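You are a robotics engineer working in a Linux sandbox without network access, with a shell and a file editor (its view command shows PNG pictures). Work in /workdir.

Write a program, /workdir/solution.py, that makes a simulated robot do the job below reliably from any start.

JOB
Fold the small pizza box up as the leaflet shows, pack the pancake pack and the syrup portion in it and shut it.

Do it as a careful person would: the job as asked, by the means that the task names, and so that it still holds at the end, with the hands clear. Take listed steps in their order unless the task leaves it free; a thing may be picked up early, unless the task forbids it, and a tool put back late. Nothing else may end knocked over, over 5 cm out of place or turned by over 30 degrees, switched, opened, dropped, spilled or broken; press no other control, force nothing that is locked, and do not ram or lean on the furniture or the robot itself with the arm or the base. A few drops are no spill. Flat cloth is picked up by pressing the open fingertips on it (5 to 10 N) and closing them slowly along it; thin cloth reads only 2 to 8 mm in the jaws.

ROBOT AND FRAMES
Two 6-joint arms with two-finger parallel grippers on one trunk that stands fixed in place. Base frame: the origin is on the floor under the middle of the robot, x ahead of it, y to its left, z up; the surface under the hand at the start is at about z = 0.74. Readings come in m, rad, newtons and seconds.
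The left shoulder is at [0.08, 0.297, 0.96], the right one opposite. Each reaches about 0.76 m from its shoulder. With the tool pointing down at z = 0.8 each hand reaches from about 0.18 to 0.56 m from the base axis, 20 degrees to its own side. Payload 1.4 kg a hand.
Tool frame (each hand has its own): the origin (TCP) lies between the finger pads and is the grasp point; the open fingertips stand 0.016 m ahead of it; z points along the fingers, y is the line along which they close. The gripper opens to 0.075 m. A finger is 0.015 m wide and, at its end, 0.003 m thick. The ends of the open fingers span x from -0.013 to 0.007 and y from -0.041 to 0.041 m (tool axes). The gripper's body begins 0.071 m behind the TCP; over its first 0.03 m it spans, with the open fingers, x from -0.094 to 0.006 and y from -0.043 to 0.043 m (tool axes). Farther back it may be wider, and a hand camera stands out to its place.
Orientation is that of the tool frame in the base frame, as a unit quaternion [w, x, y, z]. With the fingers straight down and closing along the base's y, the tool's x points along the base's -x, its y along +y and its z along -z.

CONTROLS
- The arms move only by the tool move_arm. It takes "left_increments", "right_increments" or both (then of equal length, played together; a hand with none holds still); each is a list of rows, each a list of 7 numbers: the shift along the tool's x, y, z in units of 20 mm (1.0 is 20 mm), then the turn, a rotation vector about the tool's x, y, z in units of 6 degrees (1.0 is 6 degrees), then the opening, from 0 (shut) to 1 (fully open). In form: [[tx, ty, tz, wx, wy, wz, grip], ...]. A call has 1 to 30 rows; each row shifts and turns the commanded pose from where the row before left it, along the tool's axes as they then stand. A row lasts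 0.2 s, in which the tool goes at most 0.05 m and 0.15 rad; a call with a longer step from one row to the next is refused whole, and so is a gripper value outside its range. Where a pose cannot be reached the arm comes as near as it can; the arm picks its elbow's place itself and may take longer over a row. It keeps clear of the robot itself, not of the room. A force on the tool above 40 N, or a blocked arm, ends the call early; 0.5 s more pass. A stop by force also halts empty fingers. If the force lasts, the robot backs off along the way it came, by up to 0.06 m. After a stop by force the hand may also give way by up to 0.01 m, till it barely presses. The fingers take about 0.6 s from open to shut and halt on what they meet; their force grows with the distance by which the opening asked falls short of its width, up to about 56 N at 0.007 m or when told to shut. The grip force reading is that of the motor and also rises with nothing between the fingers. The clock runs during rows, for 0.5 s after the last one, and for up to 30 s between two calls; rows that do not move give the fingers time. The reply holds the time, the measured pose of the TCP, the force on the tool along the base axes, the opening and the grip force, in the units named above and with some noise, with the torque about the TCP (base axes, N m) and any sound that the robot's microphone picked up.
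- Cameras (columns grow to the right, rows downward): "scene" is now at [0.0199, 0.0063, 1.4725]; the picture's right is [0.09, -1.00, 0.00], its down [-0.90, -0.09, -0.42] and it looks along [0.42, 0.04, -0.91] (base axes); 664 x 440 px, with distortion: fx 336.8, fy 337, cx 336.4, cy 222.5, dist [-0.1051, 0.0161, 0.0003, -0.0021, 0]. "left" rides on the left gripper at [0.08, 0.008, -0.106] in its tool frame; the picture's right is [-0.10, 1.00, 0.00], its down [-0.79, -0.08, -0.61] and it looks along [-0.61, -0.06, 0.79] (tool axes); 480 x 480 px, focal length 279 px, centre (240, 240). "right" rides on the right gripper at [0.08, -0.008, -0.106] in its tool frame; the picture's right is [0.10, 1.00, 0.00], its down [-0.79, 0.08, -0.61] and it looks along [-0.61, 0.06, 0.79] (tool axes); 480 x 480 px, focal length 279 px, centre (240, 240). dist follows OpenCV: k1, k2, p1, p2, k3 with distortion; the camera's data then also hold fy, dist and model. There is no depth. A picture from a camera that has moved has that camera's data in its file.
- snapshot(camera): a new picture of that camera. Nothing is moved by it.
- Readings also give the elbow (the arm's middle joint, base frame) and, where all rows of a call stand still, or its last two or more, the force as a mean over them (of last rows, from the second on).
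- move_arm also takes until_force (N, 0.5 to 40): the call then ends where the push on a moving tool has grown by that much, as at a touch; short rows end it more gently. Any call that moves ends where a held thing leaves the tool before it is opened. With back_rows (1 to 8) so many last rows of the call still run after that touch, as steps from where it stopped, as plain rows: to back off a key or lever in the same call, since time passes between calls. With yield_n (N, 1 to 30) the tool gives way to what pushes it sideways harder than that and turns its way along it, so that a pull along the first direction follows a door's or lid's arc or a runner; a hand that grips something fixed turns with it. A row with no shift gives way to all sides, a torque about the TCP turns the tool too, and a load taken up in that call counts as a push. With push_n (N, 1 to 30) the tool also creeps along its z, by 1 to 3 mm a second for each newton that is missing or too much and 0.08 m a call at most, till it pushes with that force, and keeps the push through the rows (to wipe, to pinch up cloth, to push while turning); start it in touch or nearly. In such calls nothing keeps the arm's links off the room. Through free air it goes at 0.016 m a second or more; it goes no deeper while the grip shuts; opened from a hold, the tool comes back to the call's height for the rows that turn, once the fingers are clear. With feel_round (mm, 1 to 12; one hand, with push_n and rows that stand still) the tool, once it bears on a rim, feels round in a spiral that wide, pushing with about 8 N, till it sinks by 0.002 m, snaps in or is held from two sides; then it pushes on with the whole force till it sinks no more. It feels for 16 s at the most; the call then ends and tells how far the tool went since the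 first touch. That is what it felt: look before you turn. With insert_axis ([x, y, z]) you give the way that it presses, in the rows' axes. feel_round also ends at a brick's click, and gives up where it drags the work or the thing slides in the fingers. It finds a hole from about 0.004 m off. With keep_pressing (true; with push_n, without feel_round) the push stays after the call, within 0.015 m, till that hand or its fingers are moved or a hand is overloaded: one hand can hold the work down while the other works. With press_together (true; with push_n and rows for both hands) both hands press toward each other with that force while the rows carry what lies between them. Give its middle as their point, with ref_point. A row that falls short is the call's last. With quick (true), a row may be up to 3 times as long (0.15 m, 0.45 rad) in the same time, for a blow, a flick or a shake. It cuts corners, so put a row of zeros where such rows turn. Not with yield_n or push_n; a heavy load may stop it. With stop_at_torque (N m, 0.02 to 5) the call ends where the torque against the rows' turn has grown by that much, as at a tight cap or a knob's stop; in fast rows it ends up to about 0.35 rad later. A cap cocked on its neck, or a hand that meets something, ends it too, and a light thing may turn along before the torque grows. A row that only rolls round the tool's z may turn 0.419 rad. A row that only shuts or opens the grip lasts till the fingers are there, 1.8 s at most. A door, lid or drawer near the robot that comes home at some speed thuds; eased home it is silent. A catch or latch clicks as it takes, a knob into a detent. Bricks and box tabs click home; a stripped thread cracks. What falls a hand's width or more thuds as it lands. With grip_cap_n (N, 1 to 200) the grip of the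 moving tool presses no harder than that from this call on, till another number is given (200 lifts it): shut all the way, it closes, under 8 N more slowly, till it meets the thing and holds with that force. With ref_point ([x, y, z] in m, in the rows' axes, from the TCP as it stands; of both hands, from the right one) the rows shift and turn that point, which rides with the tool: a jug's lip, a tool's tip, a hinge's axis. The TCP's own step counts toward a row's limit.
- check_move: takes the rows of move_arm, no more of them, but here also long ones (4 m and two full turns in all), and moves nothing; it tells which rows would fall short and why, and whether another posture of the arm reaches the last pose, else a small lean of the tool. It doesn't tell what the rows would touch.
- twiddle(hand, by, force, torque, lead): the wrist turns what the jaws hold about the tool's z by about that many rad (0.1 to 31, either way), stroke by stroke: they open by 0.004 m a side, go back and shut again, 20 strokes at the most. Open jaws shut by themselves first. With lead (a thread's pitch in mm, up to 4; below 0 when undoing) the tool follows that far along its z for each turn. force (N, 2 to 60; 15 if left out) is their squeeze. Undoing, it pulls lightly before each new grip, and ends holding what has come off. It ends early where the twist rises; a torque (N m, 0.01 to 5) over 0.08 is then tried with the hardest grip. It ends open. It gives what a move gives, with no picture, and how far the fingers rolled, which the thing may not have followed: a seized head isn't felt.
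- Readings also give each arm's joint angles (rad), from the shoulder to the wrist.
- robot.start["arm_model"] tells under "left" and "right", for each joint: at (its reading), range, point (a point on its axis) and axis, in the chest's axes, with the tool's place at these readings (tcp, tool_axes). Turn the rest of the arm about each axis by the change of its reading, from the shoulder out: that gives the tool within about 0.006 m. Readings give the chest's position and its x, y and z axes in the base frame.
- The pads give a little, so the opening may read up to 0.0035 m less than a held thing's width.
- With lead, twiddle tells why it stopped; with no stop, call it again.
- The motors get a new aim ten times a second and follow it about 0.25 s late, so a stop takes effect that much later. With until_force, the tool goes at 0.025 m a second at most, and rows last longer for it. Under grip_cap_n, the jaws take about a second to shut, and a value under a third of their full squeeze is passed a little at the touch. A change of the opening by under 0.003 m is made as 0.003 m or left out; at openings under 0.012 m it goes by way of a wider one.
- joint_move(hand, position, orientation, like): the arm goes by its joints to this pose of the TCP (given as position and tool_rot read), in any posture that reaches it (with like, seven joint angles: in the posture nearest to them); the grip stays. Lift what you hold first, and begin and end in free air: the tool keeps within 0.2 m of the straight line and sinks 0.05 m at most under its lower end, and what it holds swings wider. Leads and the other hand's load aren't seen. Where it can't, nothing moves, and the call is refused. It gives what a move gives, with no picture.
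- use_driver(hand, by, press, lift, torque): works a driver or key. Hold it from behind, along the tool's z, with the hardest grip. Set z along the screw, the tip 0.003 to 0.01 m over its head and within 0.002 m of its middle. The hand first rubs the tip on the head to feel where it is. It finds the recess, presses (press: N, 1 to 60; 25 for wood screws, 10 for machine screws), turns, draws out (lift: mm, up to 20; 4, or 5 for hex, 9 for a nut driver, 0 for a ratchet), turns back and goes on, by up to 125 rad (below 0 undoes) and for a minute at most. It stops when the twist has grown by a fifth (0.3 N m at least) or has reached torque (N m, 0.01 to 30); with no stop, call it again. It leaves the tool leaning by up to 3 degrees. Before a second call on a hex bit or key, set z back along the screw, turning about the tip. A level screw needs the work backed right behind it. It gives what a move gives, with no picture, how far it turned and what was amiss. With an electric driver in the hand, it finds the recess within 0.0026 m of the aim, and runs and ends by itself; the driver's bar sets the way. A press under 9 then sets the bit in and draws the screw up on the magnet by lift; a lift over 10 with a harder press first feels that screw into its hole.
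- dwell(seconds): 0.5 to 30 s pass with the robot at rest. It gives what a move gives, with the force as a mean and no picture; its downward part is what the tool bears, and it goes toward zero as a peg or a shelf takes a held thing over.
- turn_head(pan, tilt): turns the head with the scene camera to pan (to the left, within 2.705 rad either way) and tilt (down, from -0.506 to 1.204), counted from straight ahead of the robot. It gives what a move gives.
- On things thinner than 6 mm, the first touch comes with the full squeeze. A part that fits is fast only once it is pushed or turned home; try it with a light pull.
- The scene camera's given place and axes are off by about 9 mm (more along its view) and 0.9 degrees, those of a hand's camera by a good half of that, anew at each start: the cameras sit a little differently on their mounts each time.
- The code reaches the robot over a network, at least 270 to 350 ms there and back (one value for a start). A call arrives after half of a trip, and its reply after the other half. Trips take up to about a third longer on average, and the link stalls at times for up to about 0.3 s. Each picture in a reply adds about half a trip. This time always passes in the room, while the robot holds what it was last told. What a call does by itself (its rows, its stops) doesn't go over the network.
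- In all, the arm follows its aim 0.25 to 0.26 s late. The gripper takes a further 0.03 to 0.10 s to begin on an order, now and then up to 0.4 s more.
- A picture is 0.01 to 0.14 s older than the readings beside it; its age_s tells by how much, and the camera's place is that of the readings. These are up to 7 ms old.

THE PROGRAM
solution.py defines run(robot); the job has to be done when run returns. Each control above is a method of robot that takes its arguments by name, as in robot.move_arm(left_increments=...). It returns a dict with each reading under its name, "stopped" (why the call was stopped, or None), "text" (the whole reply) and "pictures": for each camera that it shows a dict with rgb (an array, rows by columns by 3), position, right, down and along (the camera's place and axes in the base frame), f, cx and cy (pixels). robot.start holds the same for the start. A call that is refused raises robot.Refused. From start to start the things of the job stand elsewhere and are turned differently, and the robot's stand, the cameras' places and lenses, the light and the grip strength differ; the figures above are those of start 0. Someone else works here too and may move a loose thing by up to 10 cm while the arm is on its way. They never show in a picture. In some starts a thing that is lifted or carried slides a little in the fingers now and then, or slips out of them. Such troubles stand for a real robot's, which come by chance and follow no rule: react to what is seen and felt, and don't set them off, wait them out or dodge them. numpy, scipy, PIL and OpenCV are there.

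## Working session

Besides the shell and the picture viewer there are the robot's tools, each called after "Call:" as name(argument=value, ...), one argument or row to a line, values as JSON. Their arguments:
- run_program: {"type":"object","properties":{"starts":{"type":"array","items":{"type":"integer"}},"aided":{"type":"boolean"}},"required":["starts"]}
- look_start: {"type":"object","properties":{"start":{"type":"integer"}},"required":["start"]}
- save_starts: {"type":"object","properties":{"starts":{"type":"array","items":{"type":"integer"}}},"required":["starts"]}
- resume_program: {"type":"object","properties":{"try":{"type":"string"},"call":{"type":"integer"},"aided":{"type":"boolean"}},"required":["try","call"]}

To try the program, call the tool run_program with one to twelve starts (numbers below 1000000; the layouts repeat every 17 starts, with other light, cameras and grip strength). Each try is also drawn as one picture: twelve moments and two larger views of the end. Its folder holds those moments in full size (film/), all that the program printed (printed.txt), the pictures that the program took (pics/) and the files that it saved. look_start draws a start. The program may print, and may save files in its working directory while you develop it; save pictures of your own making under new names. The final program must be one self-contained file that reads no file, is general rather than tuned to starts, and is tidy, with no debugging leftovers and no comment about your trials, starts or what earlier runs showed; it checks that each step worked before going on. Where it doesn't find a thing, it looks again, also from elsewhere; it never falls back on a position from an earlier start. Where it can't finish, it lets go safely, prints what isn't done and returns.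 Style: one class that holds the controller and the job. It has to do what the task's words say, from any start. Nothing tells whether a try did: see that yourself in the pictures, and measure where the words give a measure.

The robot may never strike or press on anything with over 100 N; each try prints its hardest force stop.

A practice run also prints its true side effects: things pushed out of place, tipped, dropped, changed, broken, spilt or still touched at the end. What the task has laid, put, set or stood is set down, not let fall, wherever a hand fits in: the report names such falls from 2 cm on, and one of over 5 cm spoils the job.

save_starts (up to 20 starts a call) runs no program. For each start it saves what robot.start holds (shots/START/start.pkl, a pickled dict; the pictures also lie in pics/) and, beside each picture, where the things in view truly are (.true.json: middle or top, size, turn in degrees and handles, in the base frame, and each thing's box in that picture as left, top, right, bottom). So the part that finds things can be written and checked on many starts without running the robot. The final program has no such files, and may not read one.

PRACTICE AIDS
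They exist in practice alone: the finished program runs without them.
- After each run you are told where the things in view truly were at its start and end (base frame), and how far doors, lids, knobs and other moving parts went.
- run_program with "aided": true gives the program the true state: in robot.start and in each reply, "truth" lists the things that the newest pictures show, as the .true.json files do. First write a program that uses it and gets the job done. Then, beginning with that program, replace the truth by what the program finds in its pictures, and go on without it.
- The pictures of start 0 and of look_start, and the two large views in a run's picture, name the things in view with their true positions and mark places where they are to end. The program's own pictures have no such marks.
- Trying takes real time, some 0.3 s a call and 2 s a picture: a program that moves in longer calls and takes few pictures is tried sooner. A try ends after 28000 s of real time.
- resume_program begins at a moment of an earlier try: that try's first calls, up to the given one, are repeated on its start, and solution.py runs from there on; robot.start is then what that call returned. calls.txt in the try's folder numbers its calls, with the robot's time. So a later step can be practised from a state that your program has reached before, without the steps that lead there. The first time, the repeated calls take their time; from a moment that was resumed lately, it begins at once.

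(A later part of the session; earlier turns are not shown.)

```bash
cd /workdir; tail -22 runs/111_start2/out.txt | cut -c1-250; echo; sed -n '/locking the front/,$p' runs/111_start15/out.txt | cut -c1-230 | head -60
```

```text
hold[179] l[0 -170 1] e[0 0 -2] F[1 1 -12] | box[448 51] y141 RS61 LS72 RF68 LF68  
take[184] r[91 121 26] e[-1 0 3] F[1 0 -1] w2/56 | box[448 51] y141 RS64 LS72 RF68 LF68  
twist[186] r[57 92 42] e[-1 -1 4] F[0 -1 1] w2/57 | box[448 51] y141 RS65 LS72 RF68 LF68 RB75  
   see[190] box[448 51] y141 RS65 LS72 RF68 LF68 RB63 sh0.98 
  # route 7 12
travel[191] r[76 94 151] e[174 -27 85] F[0 -3 0] w36/0 r[7 29 68] | box[448 51] y141 RS65 LS72 RF68 LF68 RB63 [('right hand out of reach, ', 'row 6 (row 6: the arm would meet the other arm; short by 0.009 m and 0')] 
  tight {'arms': 3}
  # route 7 9
  tight {'arms': 3}
travel[194] r[75 96 164] e[172 -26 97] F[0 1 0] w36/0 r[7 29 68] | box[448 51] y141 RS65 LS72 RF68 LF68 RB63 [('right hand out of reach, ', 'row 2 (row 2: the arm would meet the other arm; short by 0.014 m and 0')] 
  tight {'r joints': 0, 'arms': 4}
                                       ^^^^^^^^^^^^^^^^^^^^^^^^^^^^^^^^^^^^^^^^
  File "solution.py", line 1751, in f
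    r=getattr(robot,k)(**a); s.ncall+=1; s.absorb(r); s.last=r; return r
           ~~~~~~~~~~~~^^
Refused: it found no way there; nothing moved

END robot 515 s, real 448 s, cpu 91 s, calls 195

  # == locking the front wall 215
roll[221] l[0 -153 18] e[0 3 -5] F[1 3 -14] w44/11 | box[422 -24] y150 RS65 LS71 RF67 LF68 RB68 LB68 WT5 IW48  
   see[224] box[421 -27] y150 RS65 LS71 RF67 LF68 RB68 LB68 IW20 sh0.98 
hold[229] r[-3 76 3] e[-3 4 0] F[-3 -4 -22] | box[421 -27] y150 RS65 LS71 RF67 LF68 RB68 LB68 IW20  
take[234] l[1 -163 24] e[1 -6 -6] F[2 2 -2] w5/9 | box[421 -27] y150 RS65 LS71 RF67 LF68 RB68 LB68 WT9 IW44  
rise[235] l[0 -72 86] e[0 -2 0] F[-1 3 1] w2/58 | box[421 -25] y150 RS64 LS66 RF90 LF89 RB68 LB68 FW88 WT4 IW26  
   see[240] box[421 -25] y150 RS64 LS66 RF68 LF68 RB68 LB68 FW42 IW22 sh0.95 
hold[245] r[-78 59 23] e[3 9 -9] F[-1 -1 -7] w2/58 | box[423 -18] y150 RS64 LS90 RF68 LF86 RB68 LB63 FW38 IW22  
push[251] l[77 -66 61] e[7 3 -6] F[0 2 -1] w75/0 | box[423 -18] y150 RS64 LS90 RF95 LF90 RB68 LB62 FW90 WT6 IW30  
over[252] l[51 -67 32] e[-10 -13 -3] F[-3 -5 -4] w44/0 | box[430 -16] y147 RS90 LS90 RF89 LF90 RB68 LB60 FW87 WT84 IW60  
over[253] l[42 -81 27] e[3 3 -3] F[0 -1 1] w40/0 | box[432 -14] y147 RS88 LS90 RF89 LF89 RB68 LB60 FW87 WT80 IW58  
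take[254] l[44 -85 24] e[5 -3 12] F[-4 1 -15] w9/58 | box[431 -19] y149 RS88 LS91 RF90 LF90 RB68 LB58 FW90 WT72 IW108  
   see[258] box[436 -21] y150 RS88 LS90 RF90 LF90 RB68 LB58 FW90 WT71 IW109 sh0.99 ERR  MOVED12
  # place -93 -> 19 cost 2 [-4  0  2]
slide[260] l[21 -75 25] e[-28 3 13] F[2 1 -8] w9/20 r[1 4 0] | box[389 -31] y168 t2 z0.745 RS88 LS88 RF90 LF90 RB68 LB58 FW90 WT71 IW109 [('left hand out of reach, a', "row 12 (row 12: the arm would meet the robot's body; short by
  # MISHAP the box is stuck
  tight {'r joints': 1}
  tight {'r joints': 1}
   see[267] box[355 25] y169 RS76 LS87 RF76 LF76 RB67 LB58 FW50 WT44 IW59 sh0.95 ERR RF+15 LF+13 MOVED45
  # place -9 -> 20 cost 1 [ 2  0 -1]
   see[270] box[355 25] y169 RS76 LS76 RF76 LF76 RB67 LB58 FW50 WT44 IW59 sh0.98 ERR RF+15 LF+11
drag[271] r[89 9 35] e[-1 -1 3] F[0 1 0] w2/58 | box[354 25] y169 RS75 LS75 RF75 LF75 RB67 LB58 FW50 WT44 IW58  
slide[272] r[85 9 34] e[-4 -1 2] F[-1 -1 -2] w2/58 | box[398 25] y162 RS74 LS74 RF74 LF74 RB67 LB58 FW49 WT43 IW58  
   see[275] box[397 25] y162 RS74 LS74 RF74 LF74 RB67 LB58 FW49 WT43 IW58 sh0.95 ERR RF+17 LF+12
   see[278] box[397 25] y162 RS74 LS74 RF74 LF74 RB67 LB58 FW49 WT43 IW58 sh0.98 ERR RF+17 LF+13
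hold[279] r[-83 52 34] e[-1 2 1] F[-3 -3 -11] w2/58 | box[398 25] y162 RS74 LS90 RF73 LF87 RB67 LB58 FW48 WT43 IW57  
   see[283] box[398 25] y162 RS74 LS90 RF73 LF87 RB67 LB58 FW48 WT43 IW57 sh0.99 ERR RF+17
push[284] l[69 -42 37] e[-2 -1 6] F[-3 1 -6] w75/1 | box[398 25] y162 RS86 LS90 RF139 LF90 RB67 LB58 FW90 WT43 IW54  
over[285] l[56 -54 51] e[-5 -1 16] F[-5 -4 -15] w45/0 | box[399 25] y161 RS92 LS90 RF124 LF89 RB67 LB58 FW82 WT50 IW60  
over[286] l[28 -81 50] e[-11 3 20] F[-5 2 -15] w41/8 | box[404 25] y160 RS92 LS91 RF112 LF89 RB67 LB58 FW76 WT31 IW86  
take[287] l[29 -81 45] e[-10 1 33] F[-13 6 -31] w28/58 | box[405 24] y160 RS92 LS91 RF113 LF89 RB67 LB58 FW82 WT5 IW110  
   see[291] box[425 -2] y159 RS92 LS84 RF113 LF89 RB67 LB58 FW86 IW115 sh0.87 ERR LS+5 RF-23 IW+66 MOVED39
  # place -134 -> 16 cost 3 [-4  0  1]
  tight {'l plate': -29}
slide[293] l[-22 -89 56] e[-102 5 44] F[4 2 -15] w8/15 r[4 14 -2] | box[408 -6] y163 RS82 LS82 RF92 LF92 RB67 LB58 FW91 WT18 IW99 [('left hand out of reach, a', "row 8 (row 8: the arm would meet the robot's body; short by 0.007 m 
  # MISHAP the box is stuck
  tight {'r joints': 1}
  tight {'r joints': 1}
   see[300] box[357 30] y166 RS73 LS72 RF74 LF71 RB67 LB58 FW46 WT17 IW68 sh0.90 ERR IW+33 MOVED33
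  # place 8 -> 20 cost 1 [2 0 0]
drag[304] r[89 8 33] e[-2 -2 2] F[-1 0 -1] w2/58 | box[357 30] y167 RS73 LS72 RF74 LF71 RB67 LB58 FW46 WT17 IW68  
slide[305] r[87 11 33] e[-3 1 2] F[-1 -1 -2] w2/58 | box[399 28] y167 RS72 LS72 RF74 LF71 RB67 LB58 FW46 WT17 IW68  
   see[308] box[399 29] y167 RS72 LS72 RF74 LF71 RB67 LB58 FW46 WT17 IW68 sh0.97 
   see[311] box[399 29] y167 RS72 LS72 RF74 LF71 RB67 LB58 FW46 WT17 IW68 sh0.54 
hold[312] r[-69 68 9] e[13 18 -24] F[0 0 -3] r[3 -3 0] | box[335 46] y165 RS72 LS39 RF74 LF68 RB67 LB58 FW46 WT14 IW64  
   see[316] box[335 46] y165 RS72 LS39 RF74 LF68 RB67 LB58 FW46 WT14 IW64 sh0.85 ERR  MOVED66
  # choose -12
push[321] l[71 -39 46] e[0 0 3] F[-1 1 -6] w75/0 | box[330 18] y166 RS69 LS35 RF90 LF108 RB67 LB58 FW69 WT21 IW70  
over[322] l[48 -57 52] e[-13 -3 17] F[-5 -1 -20] w44/0 r[0 3 1] | box[337 17] y162 RS90 LS44 RF88 LF120 RB67 LB58 FW60 WT35 IW86  
  tight {'l plate': -1, 'l force': -11}
over[323] l[49 -74 42] e[10 10 12] F[-3 -1 -14] w70/1 r[22 -6 56] | box[342 17] y161 RS90 LS47 RF88 LF121 RB67 LB58 FW60 WT35 IW86 [('left hand out of reach, a', "row 10 (row 10: the arm would meet the robot's body; short by 0.005
  # MISHAP a hand was stopped
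   see[330] box[321 30] y161 RS73 LS50 RF74 LF79 RB67 LB58 FW50 WT18 IW69 sh0.67 ERR LF-6 MOVED21
  # place -19 -> 20 cost 13 [3 0 0]
   see[333] box[321 30] y161 RS73 LS50 RF74 LF79 RB67 LB58 FW50 WT18 IW69 sh0.85 ERR LF-5
drag[334] l[91 -40 35] e[0 0 4] F[0 0 -1] w36/0 | box[321 30] y161 RS73 LS50 RF74 LF79 RB67 LB58 FW50 WT18 IW69 [('left hand out of reach, a', "row 5 (row 5: the arm would meet the robot's body; short by 0.003 m an")] 
  # MISHAP a hand was stopped
  tight {'r joints': 1}
  tight {'r joints': 1}
   see[341] box[320 30] y161 RS72 LS50 RF74 LF79 RB67 LB58 FW49 WT18 IW69 sh0.70 
```

```bash
cd /workdir; cat d2/c_ways.py
```

```text
# ---- Paths of the fingertips, in the box's frame. Most come in parts, between which the job checks how things stand.
def pin(p, R, press, width=0):
    """The fingertips come down on the card and hold it on the table."""
    return [step(p + 60 * Z, R, width=width), step(p + 12 * Z, speed=25), step(p, speed=5), step(F=-6 * Z), step(F=-press * Z)]


UNPIN = [step(F=-6 * Z), step(rows=2), step(by=15 * Z, speed=8), step(by=60 * Z)]


def prise(crease, out, length, R0, start, inset=19):
    """One finger pins the card inside the crease, the other nips the panel's edge and the hand rolls it up.

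    On the way the inner finger slides into the crease, where the rising panel stops it.
    """
    axis, inner = np.cross(out, Z), -np.sign(R0[:, 1] @ out) * Y / 2
    spot, force = crease - inset * out + 3 * Z, -5 * out - 20 * Z
    flat, wide, span = turn(axis, -3.5) @ R0, min(OPEN, inset + length + 10), inset + length * np.cos(np.radians(start))
    plant = [step(spot + 45 * Z, flat, width=wide, at=inner * wide), step(spot + 10 * Z, at=inner * wide, speed=15),
             step(spot, at=inner * wide, speed=5), step(F=-6 * Z, at=inner * wide * 0.7), step(F=-20 * Z, at=inner * wide * 0.8),
             step(spot, F=force, M=-250 * axis, at=inner * span, width=0, rows=6)]
    roll = []
    for tilt in np.r_[-3.5:6:1.6, 6:50 - start / 2:2.4]:
        slid, ease = np.clip((tilt - 8) / 22, 0, 1), np.clip((tilt - 25) / 25, 0, 1)
        roll.append(step(spot + slid * (inset - 2) * out, turn(axis, tilt) @ R0, F=force + ease * (2 * out + 4 * Z),
                         M=axis * min(300, 12 * tilt), at=inner * (span - slid * inset), rows=1))
    leave = [step(spot, F=-10 * Z, at=inner * wide, width=wide, rows=3), step(spot, flat, F=-5 * Z, at=inner * wide),
             step(), step(by=14 * Z, speed=10), step(by=31 * Z)]
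    return plant, roll, leave


def clamp(crease, out, length, R0, start, tilt):
    """The outer finger goes down beside the raised edge; the jaws shut and rise till they hold the panel's faces."""
    axis, outer = np.cross(out, Z), np.sign(R0[:, 1] @ out) * Y / 2
    along = -hinge(out, 90 - tilt)[0]
    edge = lambda angle: crease + 1.5 * Z + length * hinge(out, angle)[0] - 1.5 * hinge(out, angle)[1]
    depth = min(22, (edge(start)[2] - 2) / -along[2])
    span = lambda angle: (3 + depth * np.cos(np.radians(angle + tilt))) / np.sin(np.radians(angle + tilt))
    tip, clear = edge(start) + depth * along, (12 - depth * along @ out) * out
    wide = min(OPEN, span(start) + 14 + clear @ out)
    path = [step(tip + clear + 45 * Z, turn(axis, -tilt) @ R0, width=wide, at=outer * wide),
            step(tip + clear + 8 * Z, at=outer * wide, speed=15), step(tip + clear, at=outer * wide, speed=5),
            step(tip, at=outer * wide, speed=8), step(tip, at=outer * span(start), width=span(start), rows=4)]
    for angle in np.linspace(start, 90 - tilt, 12)[1:]:
        path.append(step(edge(angle) + depth * along, at=outer * span(angle), width=span(angle) * (span(angle) > 12),
                         F=-3 * Z, M=axis * min(150, 7 * (angle - start)), rows=1))
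    return path + [step(F=-3 * Z, M=axis * 150, width=0, rows=4)], length - depth


def between(start, end):
    """Angles from just after start to end, some 6 degrees apart."""
    return np.linspace(start, end, 2 + int(np.abs(np.subtract(end, start)).max() / 6))[1:]


def swing(crease, out, radius, R0, start, end, rest):
    """Turns a panel that is held by its faces about its crease, and eases it back to where it will stay."""
    axis = np.cross(out, Z)
    held = lambda angle, strain, rows=1: step(crease + 1.5 * Z + radius * hinge(out, angle)[0], turn(axis, angle - 90) @ R0,
                                              F=-(3 + 5 * strain) * Z, M=axis * 500 * strain, rows=rows)
    return ([held(a, a / end) for a in between(start, end)] + [held(end, 1, 2)]
            + [held(a, (a - rest) / (end - rest)) for a in between(end, rest)])


def twist(foot, up, along, inward, radius, depth, flip, lean, start, end, moment):
    """Takes a flap from the end of its crease and twists it. The flap points `along` at 0 and `inward` at 90."""
    axis = np.cross(along, inward)
    fingers = -up * np.cos(np.radians(lean)) - along * np.sin(np.radians(lean))
    R0 = np.c_[np.cross(flip * inward, fingers), flip * inward, fingers]
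    held = lambda a, **more: step(foot + turn(axis, a) @ along * radius, turn(axis, a) @ R0, **more)
    first = held(start)
    take = [step(first["p"] - first["R"][:, 2] * (depth + 18), first["R"], width=36), dict(first, speed=15), step(width=0, rows=4)]
    fold = [held(a, M=axis * moment * min(1, (a - start) / 30), rows=1) for a in between(start, end)] + [step(M=axis * moment, rows=3)]
    leave = [held(a, rows=1) for a in between(end, max(start, 0.6 * end))]
    return take, fold + leave, [step(width=26, rows=3), step(by=-leave[-1]["R"][:, 2] * (depth + 18), speed=20)]


def on_front(wall, bend, reach, off=0):
    """The point `reach` along the inner wall and `off` its outer face, for the front wall's angle and the bend at its top."""
    along, inward = hinge(-Y, wall + bend)
    top = vec(0, -86.5, 1.5) + 51 * hinge(-Y, wall)[0] + 6.9 * hinge(-Y, wall + np.interp(bend, (0, 64, 140, 180), (0, 16, 16, 55)))[0]
    return top + reach * along - off * inward


def on_side(name, angle, y, lean, radius=31, **more):
    """The fingertips astride a side wall, leaning toward the front."""
    out = X if name == "RS" else -X
    R = turn(np.cross(out, Z), angle - 90) @ down(-90 * np.sign(lean), abs(lean))
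    return step(81.5 * out + vec(0, y, 1.5) + radius * hinge(out, angle)[0], R, **more)


def side_grip(name, angle, y, lean):
    """Takes a side wall by its faces, and lets go of it."""
    if angle > 55:
        take = [on_side(name, angle, y, lean, 85, width=36), on_side(name, angle, y, lean, speed=15), step(width=0, rows=5)]
        return take, [step(rows=2), step(width=36, rows=3), step(by=60 * Z)]
    out = X if name == "RS" else -X
    return clamp(81.5 * out + y * Y, out, 51, down(-90 * np.sign(lean), abs(lean)), max(17, angle), 20)[0], [step(rows=2), step(width=60, rows=3), step(by=60 * Z)]


def roll_over(wall0, bend0, x=39.0, near=33):
    """One finger rolls the inner wall over the ears. The other first holds a side upright, then backs the front wall."""
    inner = -Y / 2

    def touch(wall, bend, radius, off, width, tilt, lean, spin=0, push=0, press=0, **more):
        R = turn(X, lean) @ turn(Y, tilt) @ down(-90 - spin)
        inward = hinge(-Y, wall + bend)[1]
        corner = 7 * R[:, 0] * np.clip(5 * R[:, 0] @ inward, -1, 1)
        clear = off + 1.5 + max(0, 6 * (R @ inner) @ inward)
        return step(x * X + on_front(wall, bend, radius, clear) - corner, R, at=inner * width, width=width, F=push * inward - press * X, **more)

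    def braced(bend, radius, lean, push, rows):
        drop = touch(89, bend, radius, 0, OPEN, 20, lean)["p"][2] - 36
        return touch(89, bend, radius, 0, np.hypot(drop, 44), np.degrees(np.arctan2(drop, 44)), lean, push=push, press=3, rows=rows)

    first = touch(wall0, bend0, near, 18, OPEN, 32, 20)
    push = [dict(first, p=first["p"] + vec(0, -15, 45)), dict(first, speed=15)]
    push += [touch(wall0 + (89 - wall0) * u, bend0 + 12 * u, near, 0, OPEN, 32, 20, push=3 * u, rows=1) for u in np.linspace(0, 1, 8)]
    over = [braced(bend0 + 16, near, 20, 4, 7)]
    over += [braced(bend, near + 3 * u, 20 - 20 * u, 5 + 4 * u, 3) for bend, u in zip(np.linspace(bend0 + 30, 140, 6), np.linspace(0, 1, 6))]
    over += [touch(89, 140, 34, 0, 70, 10, 0, push=6, rows=4), touch(89, 140, 34, 0, 70, 28, 0, 88, push=6, rows=14)]
    R = over[-1]["R"]
    over += [step(vec(x, -84, 30), R, width=40, rows=7)]
    return push, over, [step(vec(x, -82, 12), R, width=0, F=-2 * Z, rows=5), step(F=-3 * Z, rows=5)]


def tray_grip(pitch):
    """Takes the finished front wall between the jaws."""
    return [step(vec(0, -83, 80), down(180, pitch), width=40), step(vec(0, -83, 30), speed=15), step(width=0, rows=6)]


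def tuck(pitch):
    """The open fingers push both back ears in and then hold the tray's floor down."""
    return [[step(vec(0, 130, 85), down(90, pitch), width=68), step(vec(0, 130, 18), speed=15), step(vec(0, 75, 14), F=-2 * Y, speed=10),
             step(vec(0, 73, 3), F=-1 * Y, speed=5), step(F=-14 * Z)]]


UNTUCK = [step(rows=3), step(vec(0, 80, 25), speed=8), step(vec(0, 76, 70), speed=10), step(vec(0, 40, 110))]


def on_lid(wall, lid, s):
    """The point s along the lid, the way along it, and its inner face's normal."""
    up, inward = hinge(Y, wall + lid)
    return vec(0, 86.5, 1.5) + 51.1 * hinge(Y, wall)[0] + s * up, up, inward


def lift_lid(R0, reach):
    """Lifts the lid by the flap in the jaws. A pull keeps it straight, so that it is the back wall's crease that gives."""
    def held(wall, lid, flap, pull):
        p, up, inward = on_lid(wall, lid, 163.1)
        return step(p + reach * hinge(Y, wall + lid + flap)[0], turn(X, wall + lid + flap - 90) @ R0, F=pull * up + inward, rows=1)

    stops = (0, 0, 58, 0), (12, 3, 35, 4), (35, 4, 10, 5), (72, 4, -5, 5), (72, 4, -5, 5), (40, 4, 10, 1), (32, 4, 12, 0)
    return ([held(*stop) for start, end in zip(stops, stops[1:]) for stop in between(start, end)],
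            [step(width=40, rows=3), step(by=45 * hinge(Y, 50)[0])])


def bend_flap(wall, lid, start, pitch, end):
    """Takes the flap by its tip and folds it, lowering the lid as the hand tilts."""
    def held(wall, angle, back=0, **more):
        slope = wall + lid + angle
        return step(on_lid(wall, lid, 163.1)[0] + (22 + back) * hinge(Y, slope)[0], turn(X, slope - 90) @ down(180, pitch), **more)

    take = [held(wall, start, 45, width=44), held(wall, start, speed=15), step(width=0, rows=4)]
    fold = [held(wall, angle, M=X * min(130, 5 * (angle - start)), rows=1) for angle in between(start, end)] + [step(M=130 * X, rows=3)]
    fold += [held(*pair, rows=1) for pair in between((wall, end), (wall - 5, 0.6 * end))]
    return take, fold, [step(width=30, rows=3), held(wall - 5, 0.6 * end, 45, speed=20)]


def shove(pitch, wall, lid, end):
    """The shut fingers slide down the back of the lid, push the back wall upright, and bend the lid over the tray."""
    def touch(wall, lid, s, tilt, push=0, speed=15):
        p, _, inward = on_lid(wall, lid, s)
        return step(p - 3 * inward, turn(X, tilt - 90) @ down(180, pitch), width=0, F=push * inward, speed=speed)

    s, low = np.interp(wall + lid, (45, 75), (145, 30)), max(0, 52 - wall - lid)
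    first = touch(wall, lid, s, np.clip(wall + lid - 25, 18, 32), speed=10)
    push = [dict(first, p=first["p"] + vec(0, 30, -15 * s / 145)), first, touch(wall + 0.7 * low, lid + 0.3 * low, 0.8 * s, 26, 1),
            touch(wall + low + 4, lid, 15, 30, 1), touch(wall + low + 10, 0, -10, 34, 2), touch(90, 0, -10, 44, 5, 8)]
    bend = [touch(90, 20, 15, 46, 2), touch(90, 30, 60, 52, 1.5), touch(90, end, 75, end + 22, 1.5)]
    ease = [touch(*stop, speed=20) for stop in ((88, 0.75 * end, 85, 50), (75, 0.55 * end, 105, 42), (50, 0.4 * end, 130, 30), (32, 0.3 * end, 145, 22))]
    return push, bend, ease + [step(by=40 * Y)]


def fetch(p, heading, goal, facing, pitch, grip):
    """Takes a thing at p by its width and sets it down at the goal."""
    take = [step(p + 70 * Z, down(heading, pitch), width=OPEN), step(p + 25 * Z, speed=20), step(p, speed=8), step(width=0, rows=10)]
    put = [step(goal + 85 * Z, down(facing, pitch), width=0, rows=1), step(goal + 15 * Z, speed=15), step(goal, F=-2 * Z, speed=5), step(F=-3 * Z, rows=2)]
    return take, [step(p + 25 * Z, speed=10), step(p + 85 * Z, speed=25)], put, [step(width=grip + 10, rows=4), step(by=25 * Z, speed=10), step(by=70 * Z)]


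def cradle(side, wall, lid, s, lean, roll, rolled=1, gap=0, push=1, squeeze=0, **more):
    """One finger bears on the back of the lid at s while the other one pushes a wing in."""
    p, up, inward = on_lid(wall, lid, s)
    width, tilt = 33 / np.sin(np.radians(roll)), turn(up, -side * roll * rolled)
    p = p - 4 * inward + side * X * (72 - width * np.cos(np.radians(roll)))
    fingers = tilt @ inward * np.cos(np.radians(lean)) - up * np.sin(np.radians(lean))
    width = min(OPEN, width + gap)
    return step(p, np.c_[np.cross(tilt @ X, fingers), tilt @ X, fingers], width=width, at=-side * Y * width / 2,
                F=push * inward - squeeze * side * X, **more)


def steer_wing(side, lean, roll):
    """Keeps a wing pushed in while the lid comes down between the sides, and lets go of it."""
    at = lambda lid, **more: cradle(side, 90, lid, 128, lean + 34 - lid, roll, **more)
    return ([at(34, squeeze=2, rows=5), at(34, squeeze=5, rows=3)], [at(lid, squeeze=5, rows=3) for lid in (42, 50, 60, 69)],
            [at(69, gap=30, push=0, rows=4), step(by=vec(20 * side, 20, 50))])


def far_cradle(wall, lid, lean):
    """Raises the lid from behind, with a finger ready beside the far wing."""
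    stops = np.linspace((wall, lid, 148, np.clip(112 - wall - lid, 45, 88)), (90, max(lid, 24), 146, 22), 4)
    first = cradle(-1, *stops[0], 24, 0.5, 30, 0)
    rise = [dict(first, p=first["p"] + vec(0, 30, -22)), dict(first, speed=10)]
    rise += [cradle(-1, *stop, 24, 0.5, 30, speed=15) for stop in stops[1:]]
    return rise + [cradle(-1, 90, 34, 128, lean, 29, 0.4, 30, speed=8)], *steer_wing(-1, lean, 29)


def near_cradle(lean):
    first = cradle(1, 90, 34, 128, lean, 45, 0.7, 30, 0)
    return [dict(first, p=first["p"] - 30 * on_lid(90, 34, 0)[2]), dict(first, speed=10)], *steer_wing(1, lean, 45)


def lip(lid, pitch, gap=0, roll=27, push=0, squeeze=0, **more):
    """One finger bears on the top of the lid while the other one pushes the flap in."""
    p, up, inward = on_lid(90, lid, 163.1)
    width = 60 + min(gap, 15)
    return step(p - 3 * inward + (gap - width + 5) * up, turn(X, roll + lid - 90) @ down(180, pitch), width=width, at=-Y * width / 2,
                F=push * inward + squeeze * Y, **more)


def shut(lid, pitch):
    """Steers the flap behind the front wall, then rolls that finger out while the other one takes the lid home."""
    first = lip(lid, pitch, 30)
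    steer = [lip(lid + 3, pitch, push=2, squeeze=2, rows=6), lip(lid + 5, pitch, push=2, squeeze=5, rows=3)]
    steer += [lip(a, pitch, push=2, squeeze=5, rows=3) for a in np.linspace(lid + 5, 83, 4)[1:]]
    home = [lip(85, pitch, push=3, rows=3), lip(86, pitch, 15, 12, 3, rows=4), lip(88, pitch, 15, 0, 2, rows=4)]
    return [dict(first, p=first["p"] + 35 * Z), dict(first, speed=10)], steer, home, [step(rows=2), step(by=50 * Z, speed=10)]


def backstop(pitch):
    """The open fingertips stand behind the back wall and take the push on the flap."""
    at = lambda gap, **more: step(vec(0, 93 + gap, 28), down(-90, pitch), width=OPEN, **more)
    return ([at(25), at(2, speed=8)], [at(0, F=-2 * Y, rows=6), at(0, F=-5 * Y, rows=3)], [at(0, rows=3)],
            [at(20, rows=4), step(by=vec(0, 20, 60))])
```

```bash
cd /workdir; grep -E "out of reach" runs/111_start15/out.txt | cut -c1-420 | sed 's/|.*\[(/ [(/'; echo; sed -n '/raising the back/,/first wing/p' runs/111_start11/out.txt | cut -c1-210 | sed 's/LS89 RS89 LF90 RF90//; s/FW.. WT.. IW..//'; echo;  sed -n '/raising the back/,/first wing/p' runs/111_start3/out.txt | cut -c1-210 | sed 's/RS89 LS89 RF90 LF90//; s/FW.. WT.. IW..//'
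```

```text
slide[260] l[21 -75 25] e[-28 3 13] F[2 1 -8] w9/20 r[1 4 0]  [('left hand out of reach, a', "row 12 (row 12: the arm would meet the robot's body; short by 0.005 m ")] 
slide[293] l[-22 -89 56] e[-102 5 44] F[4 2 -15] w8/15 r[4 14 -2]  [('left hand out of reach, a', "row 8 (row 8: the arm would meet the robot's body; short by 0.007 m an")] 
over[323] l[49 -74 42] e[10 10 12] F[-3 -1 -14] w70/1 r[22 -6 56]  [('left hand out of reach, a', "row 10 (row 10: the arm would meet the robot's body; short by 0.005 m ")] 
drag[334] l[91 -40 35] e[0 0 4] F[0 0 -1] w36/0  [('left hand out of reach, a', "row 5 (row 5: the arm would meet the robot's body; short by 0.003 m an")] 

  # == raising the back wall 251
roll[257] l[-1 313 19] e[-1 1 0] F[0 -3 -16] w37/12 | box[396 59] y9  LB62 RB67  FL54  
   see[260] box[397 50] y9  LB62 RB67  FL23 sh0.99 
take[262] l[0 307 26] e[0 -6 5] F[1 -1 -6] w2/54 r[3 0 0] | box[397 37] y9  LB62 RB67  FL54  
   see[266] box[397 37] y9  LB62 RB67  FL54 sh0.97 ERR  MOVED12
tuck[268] r[3 70 1] e[3 -3 -2] F[1 0 -14] w67/0 | box[397 37] y9  LB144 RB144  FL54  
first[269] l[1 149 238] e[1 -3 1] F[0 -2 5] w2/54 | box[397 38] y9  LB144 RB144  BW69 LID8 FL-7  
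first[270] l[0 280 152] e[0 -2 5] F[-2 0 -1] w2/54 | box[397 38] y9  LB144 RB144  BW34 LID3 FL11  
   see[275] box[398 25] y9  LB86 RB86  BW21 FL11 sh0.94 
hold[280] r[1 -84 52] e[1 0 -4] F[0 -1 -13] | box[398 25] y9  LB86 RB85  BW21 FL11  
  # route 5 13
shove[285] l[-1 85 52] e[-1 -4 9] F[-2 -9 -4] r[3 0 0] | box[398 23] y9  LB90 RB90  BW90 FL11  
bend[286] l[0 62 97] e[0 33 -4] F[-1 -9 -5] r[-7 0 1] | box[399 19] y9 t16 z0.765  LB90 RB90  BW90 FL11  
   see[291] box[410 28] y10  LB86 RB85  BW38 FL10 sh0.95 ERR  MOVED12
hold[293] r[2 -85 51] e[2 -1 -5] F[1 -1 -13] | box[410 28] y10  LB85 RB85  BW38 FL10  
shove[298] l[-4 85 52] e[-4 -4 9] F[-2 -8 -4] | box[413 25] y9  LB90 RB90  BW90 FL10  
bend[299] l[-1 65 94] e[-1 36 -7] F[0 -8 -5] r[-7 0 2] | box[413 22] y9 t14 z0.763  LB90 RB90  BW90 LID3 FL10  
   see[304] box[379 165] y-3 t16 z0.769  LB86 RB86  BW49 FL10 sh-0.20 ERR LB-14 RB-6 BW-50 LID+38 d[-6 -5] y0.8 MOVED134
  # place -31 -> 18 cost 3 [ 0 -1  1]
   see[308] box[336 -83] y20  LB88 RB88  BW62 LID3 FL10 sh0.15 ERR LB-21 RB-55 BW-31 LID+53 FL-23 d[0 40] y-0.3 MOVED214
   see[311] box[341 -90] y17  LB86 RB85  BW40 FL10 sh0.55 ERR LB-19 RB-47 BW-16 LID+36 FL-24 d[4 34] y-0.0 MOVED14
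drag[312] l[81 9 34] e[-1 -1 1] F[2 -1 -1] w2/55 | box[337 -93] y16  LB85 RB85  BW40 FL10  
   see[315] box[337 -93] y16  LB85 RB85  BW40 FL10 sh0.53 ERR LB-19 RB-47 BW-18 LID+38 d[2 33] y0.3
  # place -39 -> 20 cost 4 [ 1  0 -2]
drag[317] l[81 9 33] e[0 -1 1] F[1 1 -2] w2/54 | box[334 -95] y15  LB85 RB86  BW40 FL10  
slide[318] l[79 7 33] e[-3 -3 1] F[-1 0 -4] w2/54 | box[347 -97] y0  LB85 RB86  BW40 FL10  
   see[321] box[346 -97] y0  LB85 RB86  BW40 FL10 sh0.93 ERR LB-19 RB-48 BW-25 LID+30 MOVED33
   see[325] box[346 -97] y0  LB85 RB86  BW40 FL10 sh0.92 ERR LB-18 RB-46 BW-21 LID+28
hold[326] r[0 -85 53] e[0 -1 -3] F[0 0 -14] | box[346 -96] y0  LB85 RB86  BW40 FL10  
   see[330] box[346 -96] y0  LB85 RB86  BW40 FL10 sh0.87 ERR FL-24
shove[331] l[-3 86 51] e[-3 -3 8] F[-3 -10 -5] | box[348 -98] y-1  LB90 RB90  BW90 FL10  
bend[332] l[1 61 106] e[1 12 -12] F[-1 -5 0] r[-3 1 1] | box[348 -99] y-1 t6 z0.75  LB90 RB90  BW90 LID21 FL10  
   see[337] box[348 -98] y-1  LB86 RB86  BW40 LID5 FL10 sh0.86 ERR FL-23
  # == folding the first wing 337

  # == raising the back wall 313
  # place -66 -> 20 cost 5 [5 4 0]
drag[318] r[81 8 34] e[-1 -2 1] F[1 1 -1] w2/52 | box[428 -60] y150  RB65 LB62   
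slide[319] r[83 11 32] e[1 1 0] F[0 -1 -3] w2/52 | box[525 34] y149  RB65 LB62   
   see[322] box[526 35] y150  RB65 LB62  sh0.93 
roll[327] r[3 312 20] e[3 0 1] F[1 0 -17] w38/15 | box[525 33] y149  RB65 LB62  FL52  
   see[330] box[529 37] y149  RB65 LB62  FL18 sh0.97 
roll[333] r[3 317 16] e[3 3 0] F[-1 -4 -18] w37/13 | box[527 33] y149  RB65 LB62  FL64  
   see[336] box[529 36] y149  RB65 LB62  FL28 sh0.98 
  # place -24 -> 20 cost 1 [-1  1  1]
drag[340] r[82 11 32] e[0 1 0] F[0 -1 0] w2/52 | box[529 36] y149  RB65 LB62  FL28  
slide[341] r[80 11 32] e[-2 1 -1] F[2 1 -4] w2/52 | box[512 59] y157 t1 z0.742  RB65 LB62  FL28  
   see[344] box[511 59] y157  RB65 LB62  FL28 sh0.98 
take[348] r[-7 310 22] e[-7 -3 2] F[0 -1 -4] w2/52 | box[511 65] y159  RB65 LB62  FL56  
tuck[354] l[4 70 2] e[4 -3 -1] F[-3 -1 -14] w68/0 | box[511 65] y159  RB145 LB142  FL56  
first[355] r[-2 150 233] e[-2 1 2] F[-3 -2 5] w2/52 | box[509 63] y160  RB146 LB142  BW70 LID8 FL-6  
first[356] r[-3 275 149] e[-3 -3 6] F[0 -1 0] w2/52 | box[510 63] y160  RB145 LB142  BW35 LID3 FL9  
   see[361] box[511 73] y160  RB87 LB85  BW22 FL10 sh0.99 
hold[366] l[5 -82 53] e[5 2 -3] F[0 0 -12] | box[511 73] y160  RB86 LB85  BW22 FL10  
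shove[371] r[-4 85 52] e[-4 -4 10] F[0 -6 0] | box[513 75] y161  RB90 LB90  BW90 FL10  
bend[372] r[-1 66 95] e[-1 37 -6] F[-2 -11 -3] r[7 -1 -1] | box[514 78] y161 t15 z0.763  RB90 LB90  BW90 FL10  
   see[377] box[551 63] y-163 t81 z0.827  RB87 LB86  BW46 FL10 sh-0.52 ERR RB-42 LB+6 BW-7 LID+80 d[-24 -100] y-21.6 MOVED97
  # == folding the first wing 377
```

```bash
cd /workdir; cat d2/a_geom.py d2/b_path.py d2/c_card.py
```

```text
"""Folds a small pizza box, packs it and shuts it. Lengths are in mm, angles in degrees unless named rad."""
import collections
import itertools

import cv2
import numpy as np
from scipy.optimize import least_squares
from scipy.sparse import coo_matrix
from scipy.sparse.csgraph import dijkstra
from scipy.spatial import cKDTree
from scipy.spatial.transform import Rotation

X, Y, Z = np.eye(3)
TABLE = 740.0


def vec(*v):
    return np.array(v, float)


def unit(v):
    return v / (np.linalg.norm(v, axis=-1, keepdims=True) + 1e-12)


def expm(rad):
    return Rotation.from_rotvec(np.reshape(rad, (-1, 3))).as_matrix().reshape(*np.shape(rad), 3)


def logm(R):
    return Rotation.from_matrix(R).as_rotvec()


def turn(axis, deg):
    return expm(np.multiply.outer(np.radians(deg), axis))


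def wrap(deg):
    return (deg + 180) % 360 - 180


def down(heading, pitch=0, roll=0):
    """Tool axes with the fingers down, leaning by pitch toward heading and by roll to its left."""
    return turn(Z, heading) @ turn(Y, -pitch) @ turn(X, roll) @ np.diag([-1.0, 1, -1])


def apply(R, v):
    return (R @ v[..., None])[..., 0]


# ---- The arms. Joint angles are counted from: upper arm upright, forearm and tool straight ahead.
FOOT = {"left": vec(60, 300, 960), "right": vec(60, -300, 960)}
SHOULDER, UPPER, FORE, WRIST = vec(20, 0, 0), vec(0, 0, 264), vec(245, 0, 60), vec(74, 0, 0)
HAND = vec(44, 0, 182.3)  # from the wrist to between the fingertips, in tool axes
TIP = vec(0, 0, 16)  # from the TCP to the same place
TOOL_AHEAD = np.array([[0.0, 0, 1], [0, 1, 0], [-1, 0, 0]])
LIMITS = np.radians([[-145, -88, -88, -88, -88, -118], [145, 118, 85, 88, 88, 118]])
STIFFNESS = vec(80, 80, 80, 10, 10, 10) * 1000  # N mm per rad
# Spheres round the arm: link (upper arm, forearm, wrist, hand from the fingertips), centre, radius.
HULL = np.array([
    (0, 0, 0, 60, 45), (0, 0, 0, 160, 42), (0, 0, 0, 264, 50),
    (1, 32, 0, 54, 38), (1, 113, 0, 56, 40), (1, 173, 0, 60, 34), (1, 245, 0, 66, 46),
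    (2, 34, 0, 10, 34), (2, 68, 0, 70, 34), (2, 74, 0, 0, 36),
    (3, -46, 0, -150, 35), (3, -48, 0, -112, 32), (3, -90, 30, -104, 18), (3, -90, -30, -104, 18),
    (3, -45, 32, -102, 15), (3, -45, -32, -102, 15), (3, -5, 32, -100, 13), (3, -5, -32, -100, 13),
    (3, 88, 0, -131, 25), (3, 40, 0, -142, 12), (3, -20, 0, -68, 20)], float)
FINGERS = np.array([(0, 1, -6, 7), (-6, 4, -28, 11), (-14, 8, -52, 16), (-42, 16, -84, 12)], float)  # from the jaw's face
RADII = np.r_[HULL[:, 4], FINGERS[:, 3], FINGERS[:, 3]]


def forward(hand, q):
    """Places and axes of the four links, and the joints' points and axes, for joint angles q (rad)."""
    about = lambda axis, i: expm(q[..., i, None] * axis)
    trunk = about(Z, 0)
    upper = trunk @ about(Y, 1)
    fore = upper @ about(Y, 2)
    wrist = fore @ about(Y, 3)
    tool = wrist @ about(Z, 4) @ about(X, 5) @ TOOL_AHEAD
    p1 = FOOT[hand] + trunk @ SHOULDER
    p2 = p1 + upper @ UPPER
    p3 = p2 + fore @ FORE
    p4 = p3 + wrist @ WRIST
    links = [(p1, upper), (p2, fore), (p3, wrist), (p4 + tool @ HAND, tool)]
    points = np.stack([FOOT[hand] + 0 * p1, p1, p2, p3, p4, p4], -2)
    axes = np.stack([trunk[..., 2]] + [trunk[..., 1]] * 3 + [wrist[..., 2], tool[..., 2]], -2)
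    return links, points, axes


def inverse(hand, p, R):
    """Joint angles (rad) for a fingertip pose, and how many mm the stretched arm has to spare."""
    w = p - R @ HAND - FOOT[hand]
    q1 = np.arctan2(w[..., 1], w[..., 0])
    M = expm(-q1[..., None] * Z) @ R @ TOOL_AHEAD.T
    pitch = np.arctan2(-M[..., 2, 0], M[..., 0, 0])
    r = np.hypot(w[..., 0], w[..., 1]) - SHOULDER[0] - WRIST[0] * np.cos(pitch)
    z = w[..., 2] + WRIST[0] * np.sin(pitch)
    a, b, d = UPPER[2], np.linalg.norm(FORE), np.hypot(r, z)
    q2 = np.arctan2(r, z) - np.arccos(np.clip((a * a + d * d - b * b) / (2 * a * d), -1, 1))
    q3 = np.arccos(np.clip((d * d - a * a - b * b) / (2 * a * b), -1, 1)) - np.arctan2(FORE[0], FORE[2])
    q5, q6 = np.arcsin(np.clip(M[..., 1, 0], -1, 1)), np.arctan2(-M[..., 1, 2], M[..., 1, 1])
    return np.stack([q1, q2, q3, pitch - q2 - q3, q5, q6], -1), a + b - d


def wound_up(hand, q, wrench):
    """The joint angles to command so that the soft arm, held at q, bears on the work with this force and moment."""
    (*_, (tip, _)), points, axes = forward(hand, q)
    return q + (apply(np.cross(axes, tip[..., None, :] - points), wrench[..., :3]) + apply(axes, wrench[..., 3:])) / STIFFNESS


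def hull(hand, p, R, width):
    """The centres of the spheres round the arm and its fingers."""
    links = forward(hand, inverse(hand, p, R)[0])[0][:3] + [(p, R)]
    balls = [links[int(s[0])][0] + links[int(s[0])][1] @ s[1:4] for s in HULL]
    balls += [p + R @ (s[:3] * (1, side, 1)) + R[..., 1] * side * np.asarray(width)[..., None] / 2 for side in (1, -1) for s in FINGERS]
    return np.stack(balls, -2)


# An arm's flaws are the shifts of its foot, its joints' readings (rad) and its fingertips. Besides, it leans and sags.
USUAL_FLAWS = {hand: np.r_[2, -2 * side, -0.8, np.radians([0, -0.5, 0.55, 0, 0, 0]), 0, 0, 0] for hand, side in (("left", 1), ("right", -1))}
LEAN, SAG = turn(Y, -0.88), np.radians([0, 0.25, 0.05, 0.53, 0.64, 1.72]) / 1000


def sag(hand, q):
    (*_, (p, R)), points, axes = forward(hand, q)
    return SAG * (np.cross((p + R @ vec(-30, 0, -110))[..., None, :] - points, -9.81 * Z) * axes).sum(-1)


def true_pose(hand, flaws, p, R):
    """Where the fingertips truly are when they are read at this pose."""
    q = inverse(hand, p, R)[0]
    p, R = forward(hand, q + flaws[3:9] + sag(hand, q))[0][3]
    return FOOT[hand] + flaws[:3] + (p + R @ flaws[9:] - FOOT[hand]) @ LEAN.T, LEAN @ R


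def motor_angles(hand, flaws, p, R):
    """The joint readings at which the fingertips truly have this pose, and the reach to spare."""
    R = LEAN.T @ R
    q, spare = inverse(hand, FOOT[hand] + (p - FOOT[hand] - flaws[:3]) @ LEAN - R @ flaws[9:], R)
    return q - flaws[3:9] - sag(hand, q), spare

def step(p=None, R=None, **more):
    """A waypoint: the point `at` of the tool goes to p (or by `by`), bearing on the work with F and M."""
    return {k: v for k, v in dict(more, p=p, R=R).items() if v is not None}


def mirroring(axes):
    return vec(1, np.sign(np.linalg.det(axes)), 1)


def sample(start, steps, frame):
    """Rows (fingertip place, axes, wrench, opening) in the room for waypoints in a frame, which may be a mirrored one."""
    origin, axes = frame
    p, R, wrench, width = start
    rows, mirror = [], mirroring(axes)
    for s in steps:
        at = mirror * s.get("at", 0)
        R1 = axes @ s["R"] * mirror if "R" in s else R
        a = p + R @ at
        b = origin + axes @ s["p"] if "p" in s else a + axes @ s.get("by", 0 * X)
        force = axes @ s.get("F", 0 * X)
        wrench1 = np.r_[force, np.cross(R1 @ at, force) + mirror[1] * axes @ s.get("M", 0 * X)]
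        width, spin = s.get("width", width), logm(R.T @ R1)
        n = s.get("rows") or int(np.ceil(max(1, np.linalg.norm(b - a) / s.get("speed", 40), np.linalg.norm(spin) / 0.12,
                                             np.linalg.norm(force - wrench[:3]) / 4)))
        share = np.arange(1, n + 1)[:, None] / n
        for u, Q in zip(share, R @ expm(share * spin)):
            rows.append((a + (b - a) * u - Q @ at, Q, wrench + (wrench1 - wrench) * u, width))
        p, R, wrench, width = rows[-1]
    return rows


def columns(rows, n, which=range(4)):
    """Rows as arrays, the last one repeated till there are n."""
    return [np.array([row[i] for row in rows + rows[-1:] * (n - len(rows))]) for i in which]


def extremes(rows, n=9):
    """The few rows that differ most from each other."""
    marks = np.array([np.r_[p, 200 * R[:, 2], 100 * R[:, 1], 5 * wrench[:3]] for p, R, wrench, _ in rows])
    chosen, gaps = [], np.linalg.norm(marks - marks.mean(0), axis=1)
    for _ in range(min(n, len(rows))):
        chosen.append(gaps.argmax())
        gaps = np.linalg.norm(marks[:, None] - marks[chosen], axis=2).min(1)
    return [rows[i] for i in chosen]


def hinge(out, angle):
    """Direction along a panel that has risen by angle from pointing `out`, and its upper face's normal."""
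    c, s = np.cos(np.radians(angle)), np.sin(np.radians(angle))
    return out * c + Z * s, Z * c - out * s


ROOM = (0 * X, np.eye(3))
HANDS = ("left", "right")
OPEN = 75.0
TRAY_GRIP, SOFT_GRIP = 20, 5  # newtons


# A manoeuvre: the hand that does it, a function that gives the parts of its path, that function's choices of arguments,
# and how many of the parts are done while the other hand holds the box (None for all).
Way = collections.namedtuple("Way", "hand make options held", defaults=[None])


def product(*choices):
    return list(itertools.product(*choices))


class Mishap(Exception):
    """A step went wrong and may be tried again."""


class Unfinished(Exception):
    """The job cannot go on."""


# ---- The blank. Its frame has x toward the right side, y toward the lid and z up from the table.
def mirrored(points):
    return [(-x, y) for x, y in reversed(points)]


def symmetric(points):
    return points + mirrored(points)


SIDE = [(81.5, -83.2), (132.1, -83.2), (132.1, 83.2), (81.5, 83.2)]
BACK_EAR = [(84.5, 83.2), (130.2, 83.2), (130.2, 123), (120, 142), (84.5, 142)]
FRONT_EAR = [(x, -y) for x, y in reversed(BACK_EAR)]
WING = [(77.2, 144), (88, 147.5), (98, 155), (109, 170), (119.5, 192), (119.5, 277), (77.2, 293)]
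# For each panel: the one it hangs on, a point of its crease, the way it points when flat, and its outline.
PANELS = {
    "floor": (None, None, None, symmetric([(81.5, -86.5), (81.5, 86.5)])),
    "RS": ("floor", (81.5, 0), X, SIDE), "LS": ("floor", (-81.5, 0), -X, mirrored(SIDE)),
    "RF": ("RS", (0, -83.2), -Y, FRONT_EAR), "LF": ("LS", (0, -83.2), -Y, mirrored(FRONT_EAR)),
    "RB": ("RS", (0, 83.2), Y, BACK_EAR), "LB": ("LS", (0, 83.2), Y, mirrored(BACK_EAR)),
    "FW": ("floor", (0, -86.5), -Y, symmetric([(82.5, -137.5), (82.5, -86.5)])),
    "WT": ("FW", (0, -137.5), -Y, symmetric([(78.5, -144.4), (78.5, -137.5)])),
    "IW": ("WT", (0, -144.4), -Y, symmetric([(27, -192.4), (28, -195.4), (60, -195.4), (61.5, -192.4), (75.5, -192.4), (78.5, -144.4)])),
    "BW": ("floor", (0, 86.5), Y, symmetric([(81.5, 86.5), (81.5, 137.6)])),
    "LID": ("BW", (0, 137.6), Y, symmetric([(77.2, 137.6), (77.2, 300.7)])),
    "RW": ("LID", (77.2, 0), X, WING), "LW": ("LID", (-77.2, 0), -X, mirrored(WING)),
    "FL": ("LID", (0, 300.7), Y, symmetric([(71, 300.7), (60, 343)]))}


def placements(angle, box):
    """Where each panel's flat coordinates go, as a shift and a rotation, for these crease angles."""
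    placed = {"floor": box}
    for name, (parent, point, out, _) in PANELS.items():
        if parent:
            (t, R), p, Q = placed[parent], vec(*point, 1.5), turn(np.cross(out, Z), angle[name])
            placed[name] = t + R @ (p - Q @ p), R @ Q
    return placed


def scatter(outline, gap=14):
    """Points all over a convex outline."""
    corners = np.c_[outline, np.full(len(outline), 1.5)]
    rim = np.concatenate([np.linspace(a, b, 2 + int(np.linalg.norm(b - a) / gap))[:-1] for a, b in zip(corners, np.roll(corners, -1, 0))])
    grid = np.mgrid[-140:140:2 * gap, -200:350:2 * gap, 1.5:2].reshape(3, -1).T
    return np.r_[rim, [p for p in grid if cv2.pointPolygonTest(np.float32(outline), p[:2], False) > 0] or rim[:1]]


CARD = {name: scatter(panel[3]) for name, panel in PANELS.items()}
```

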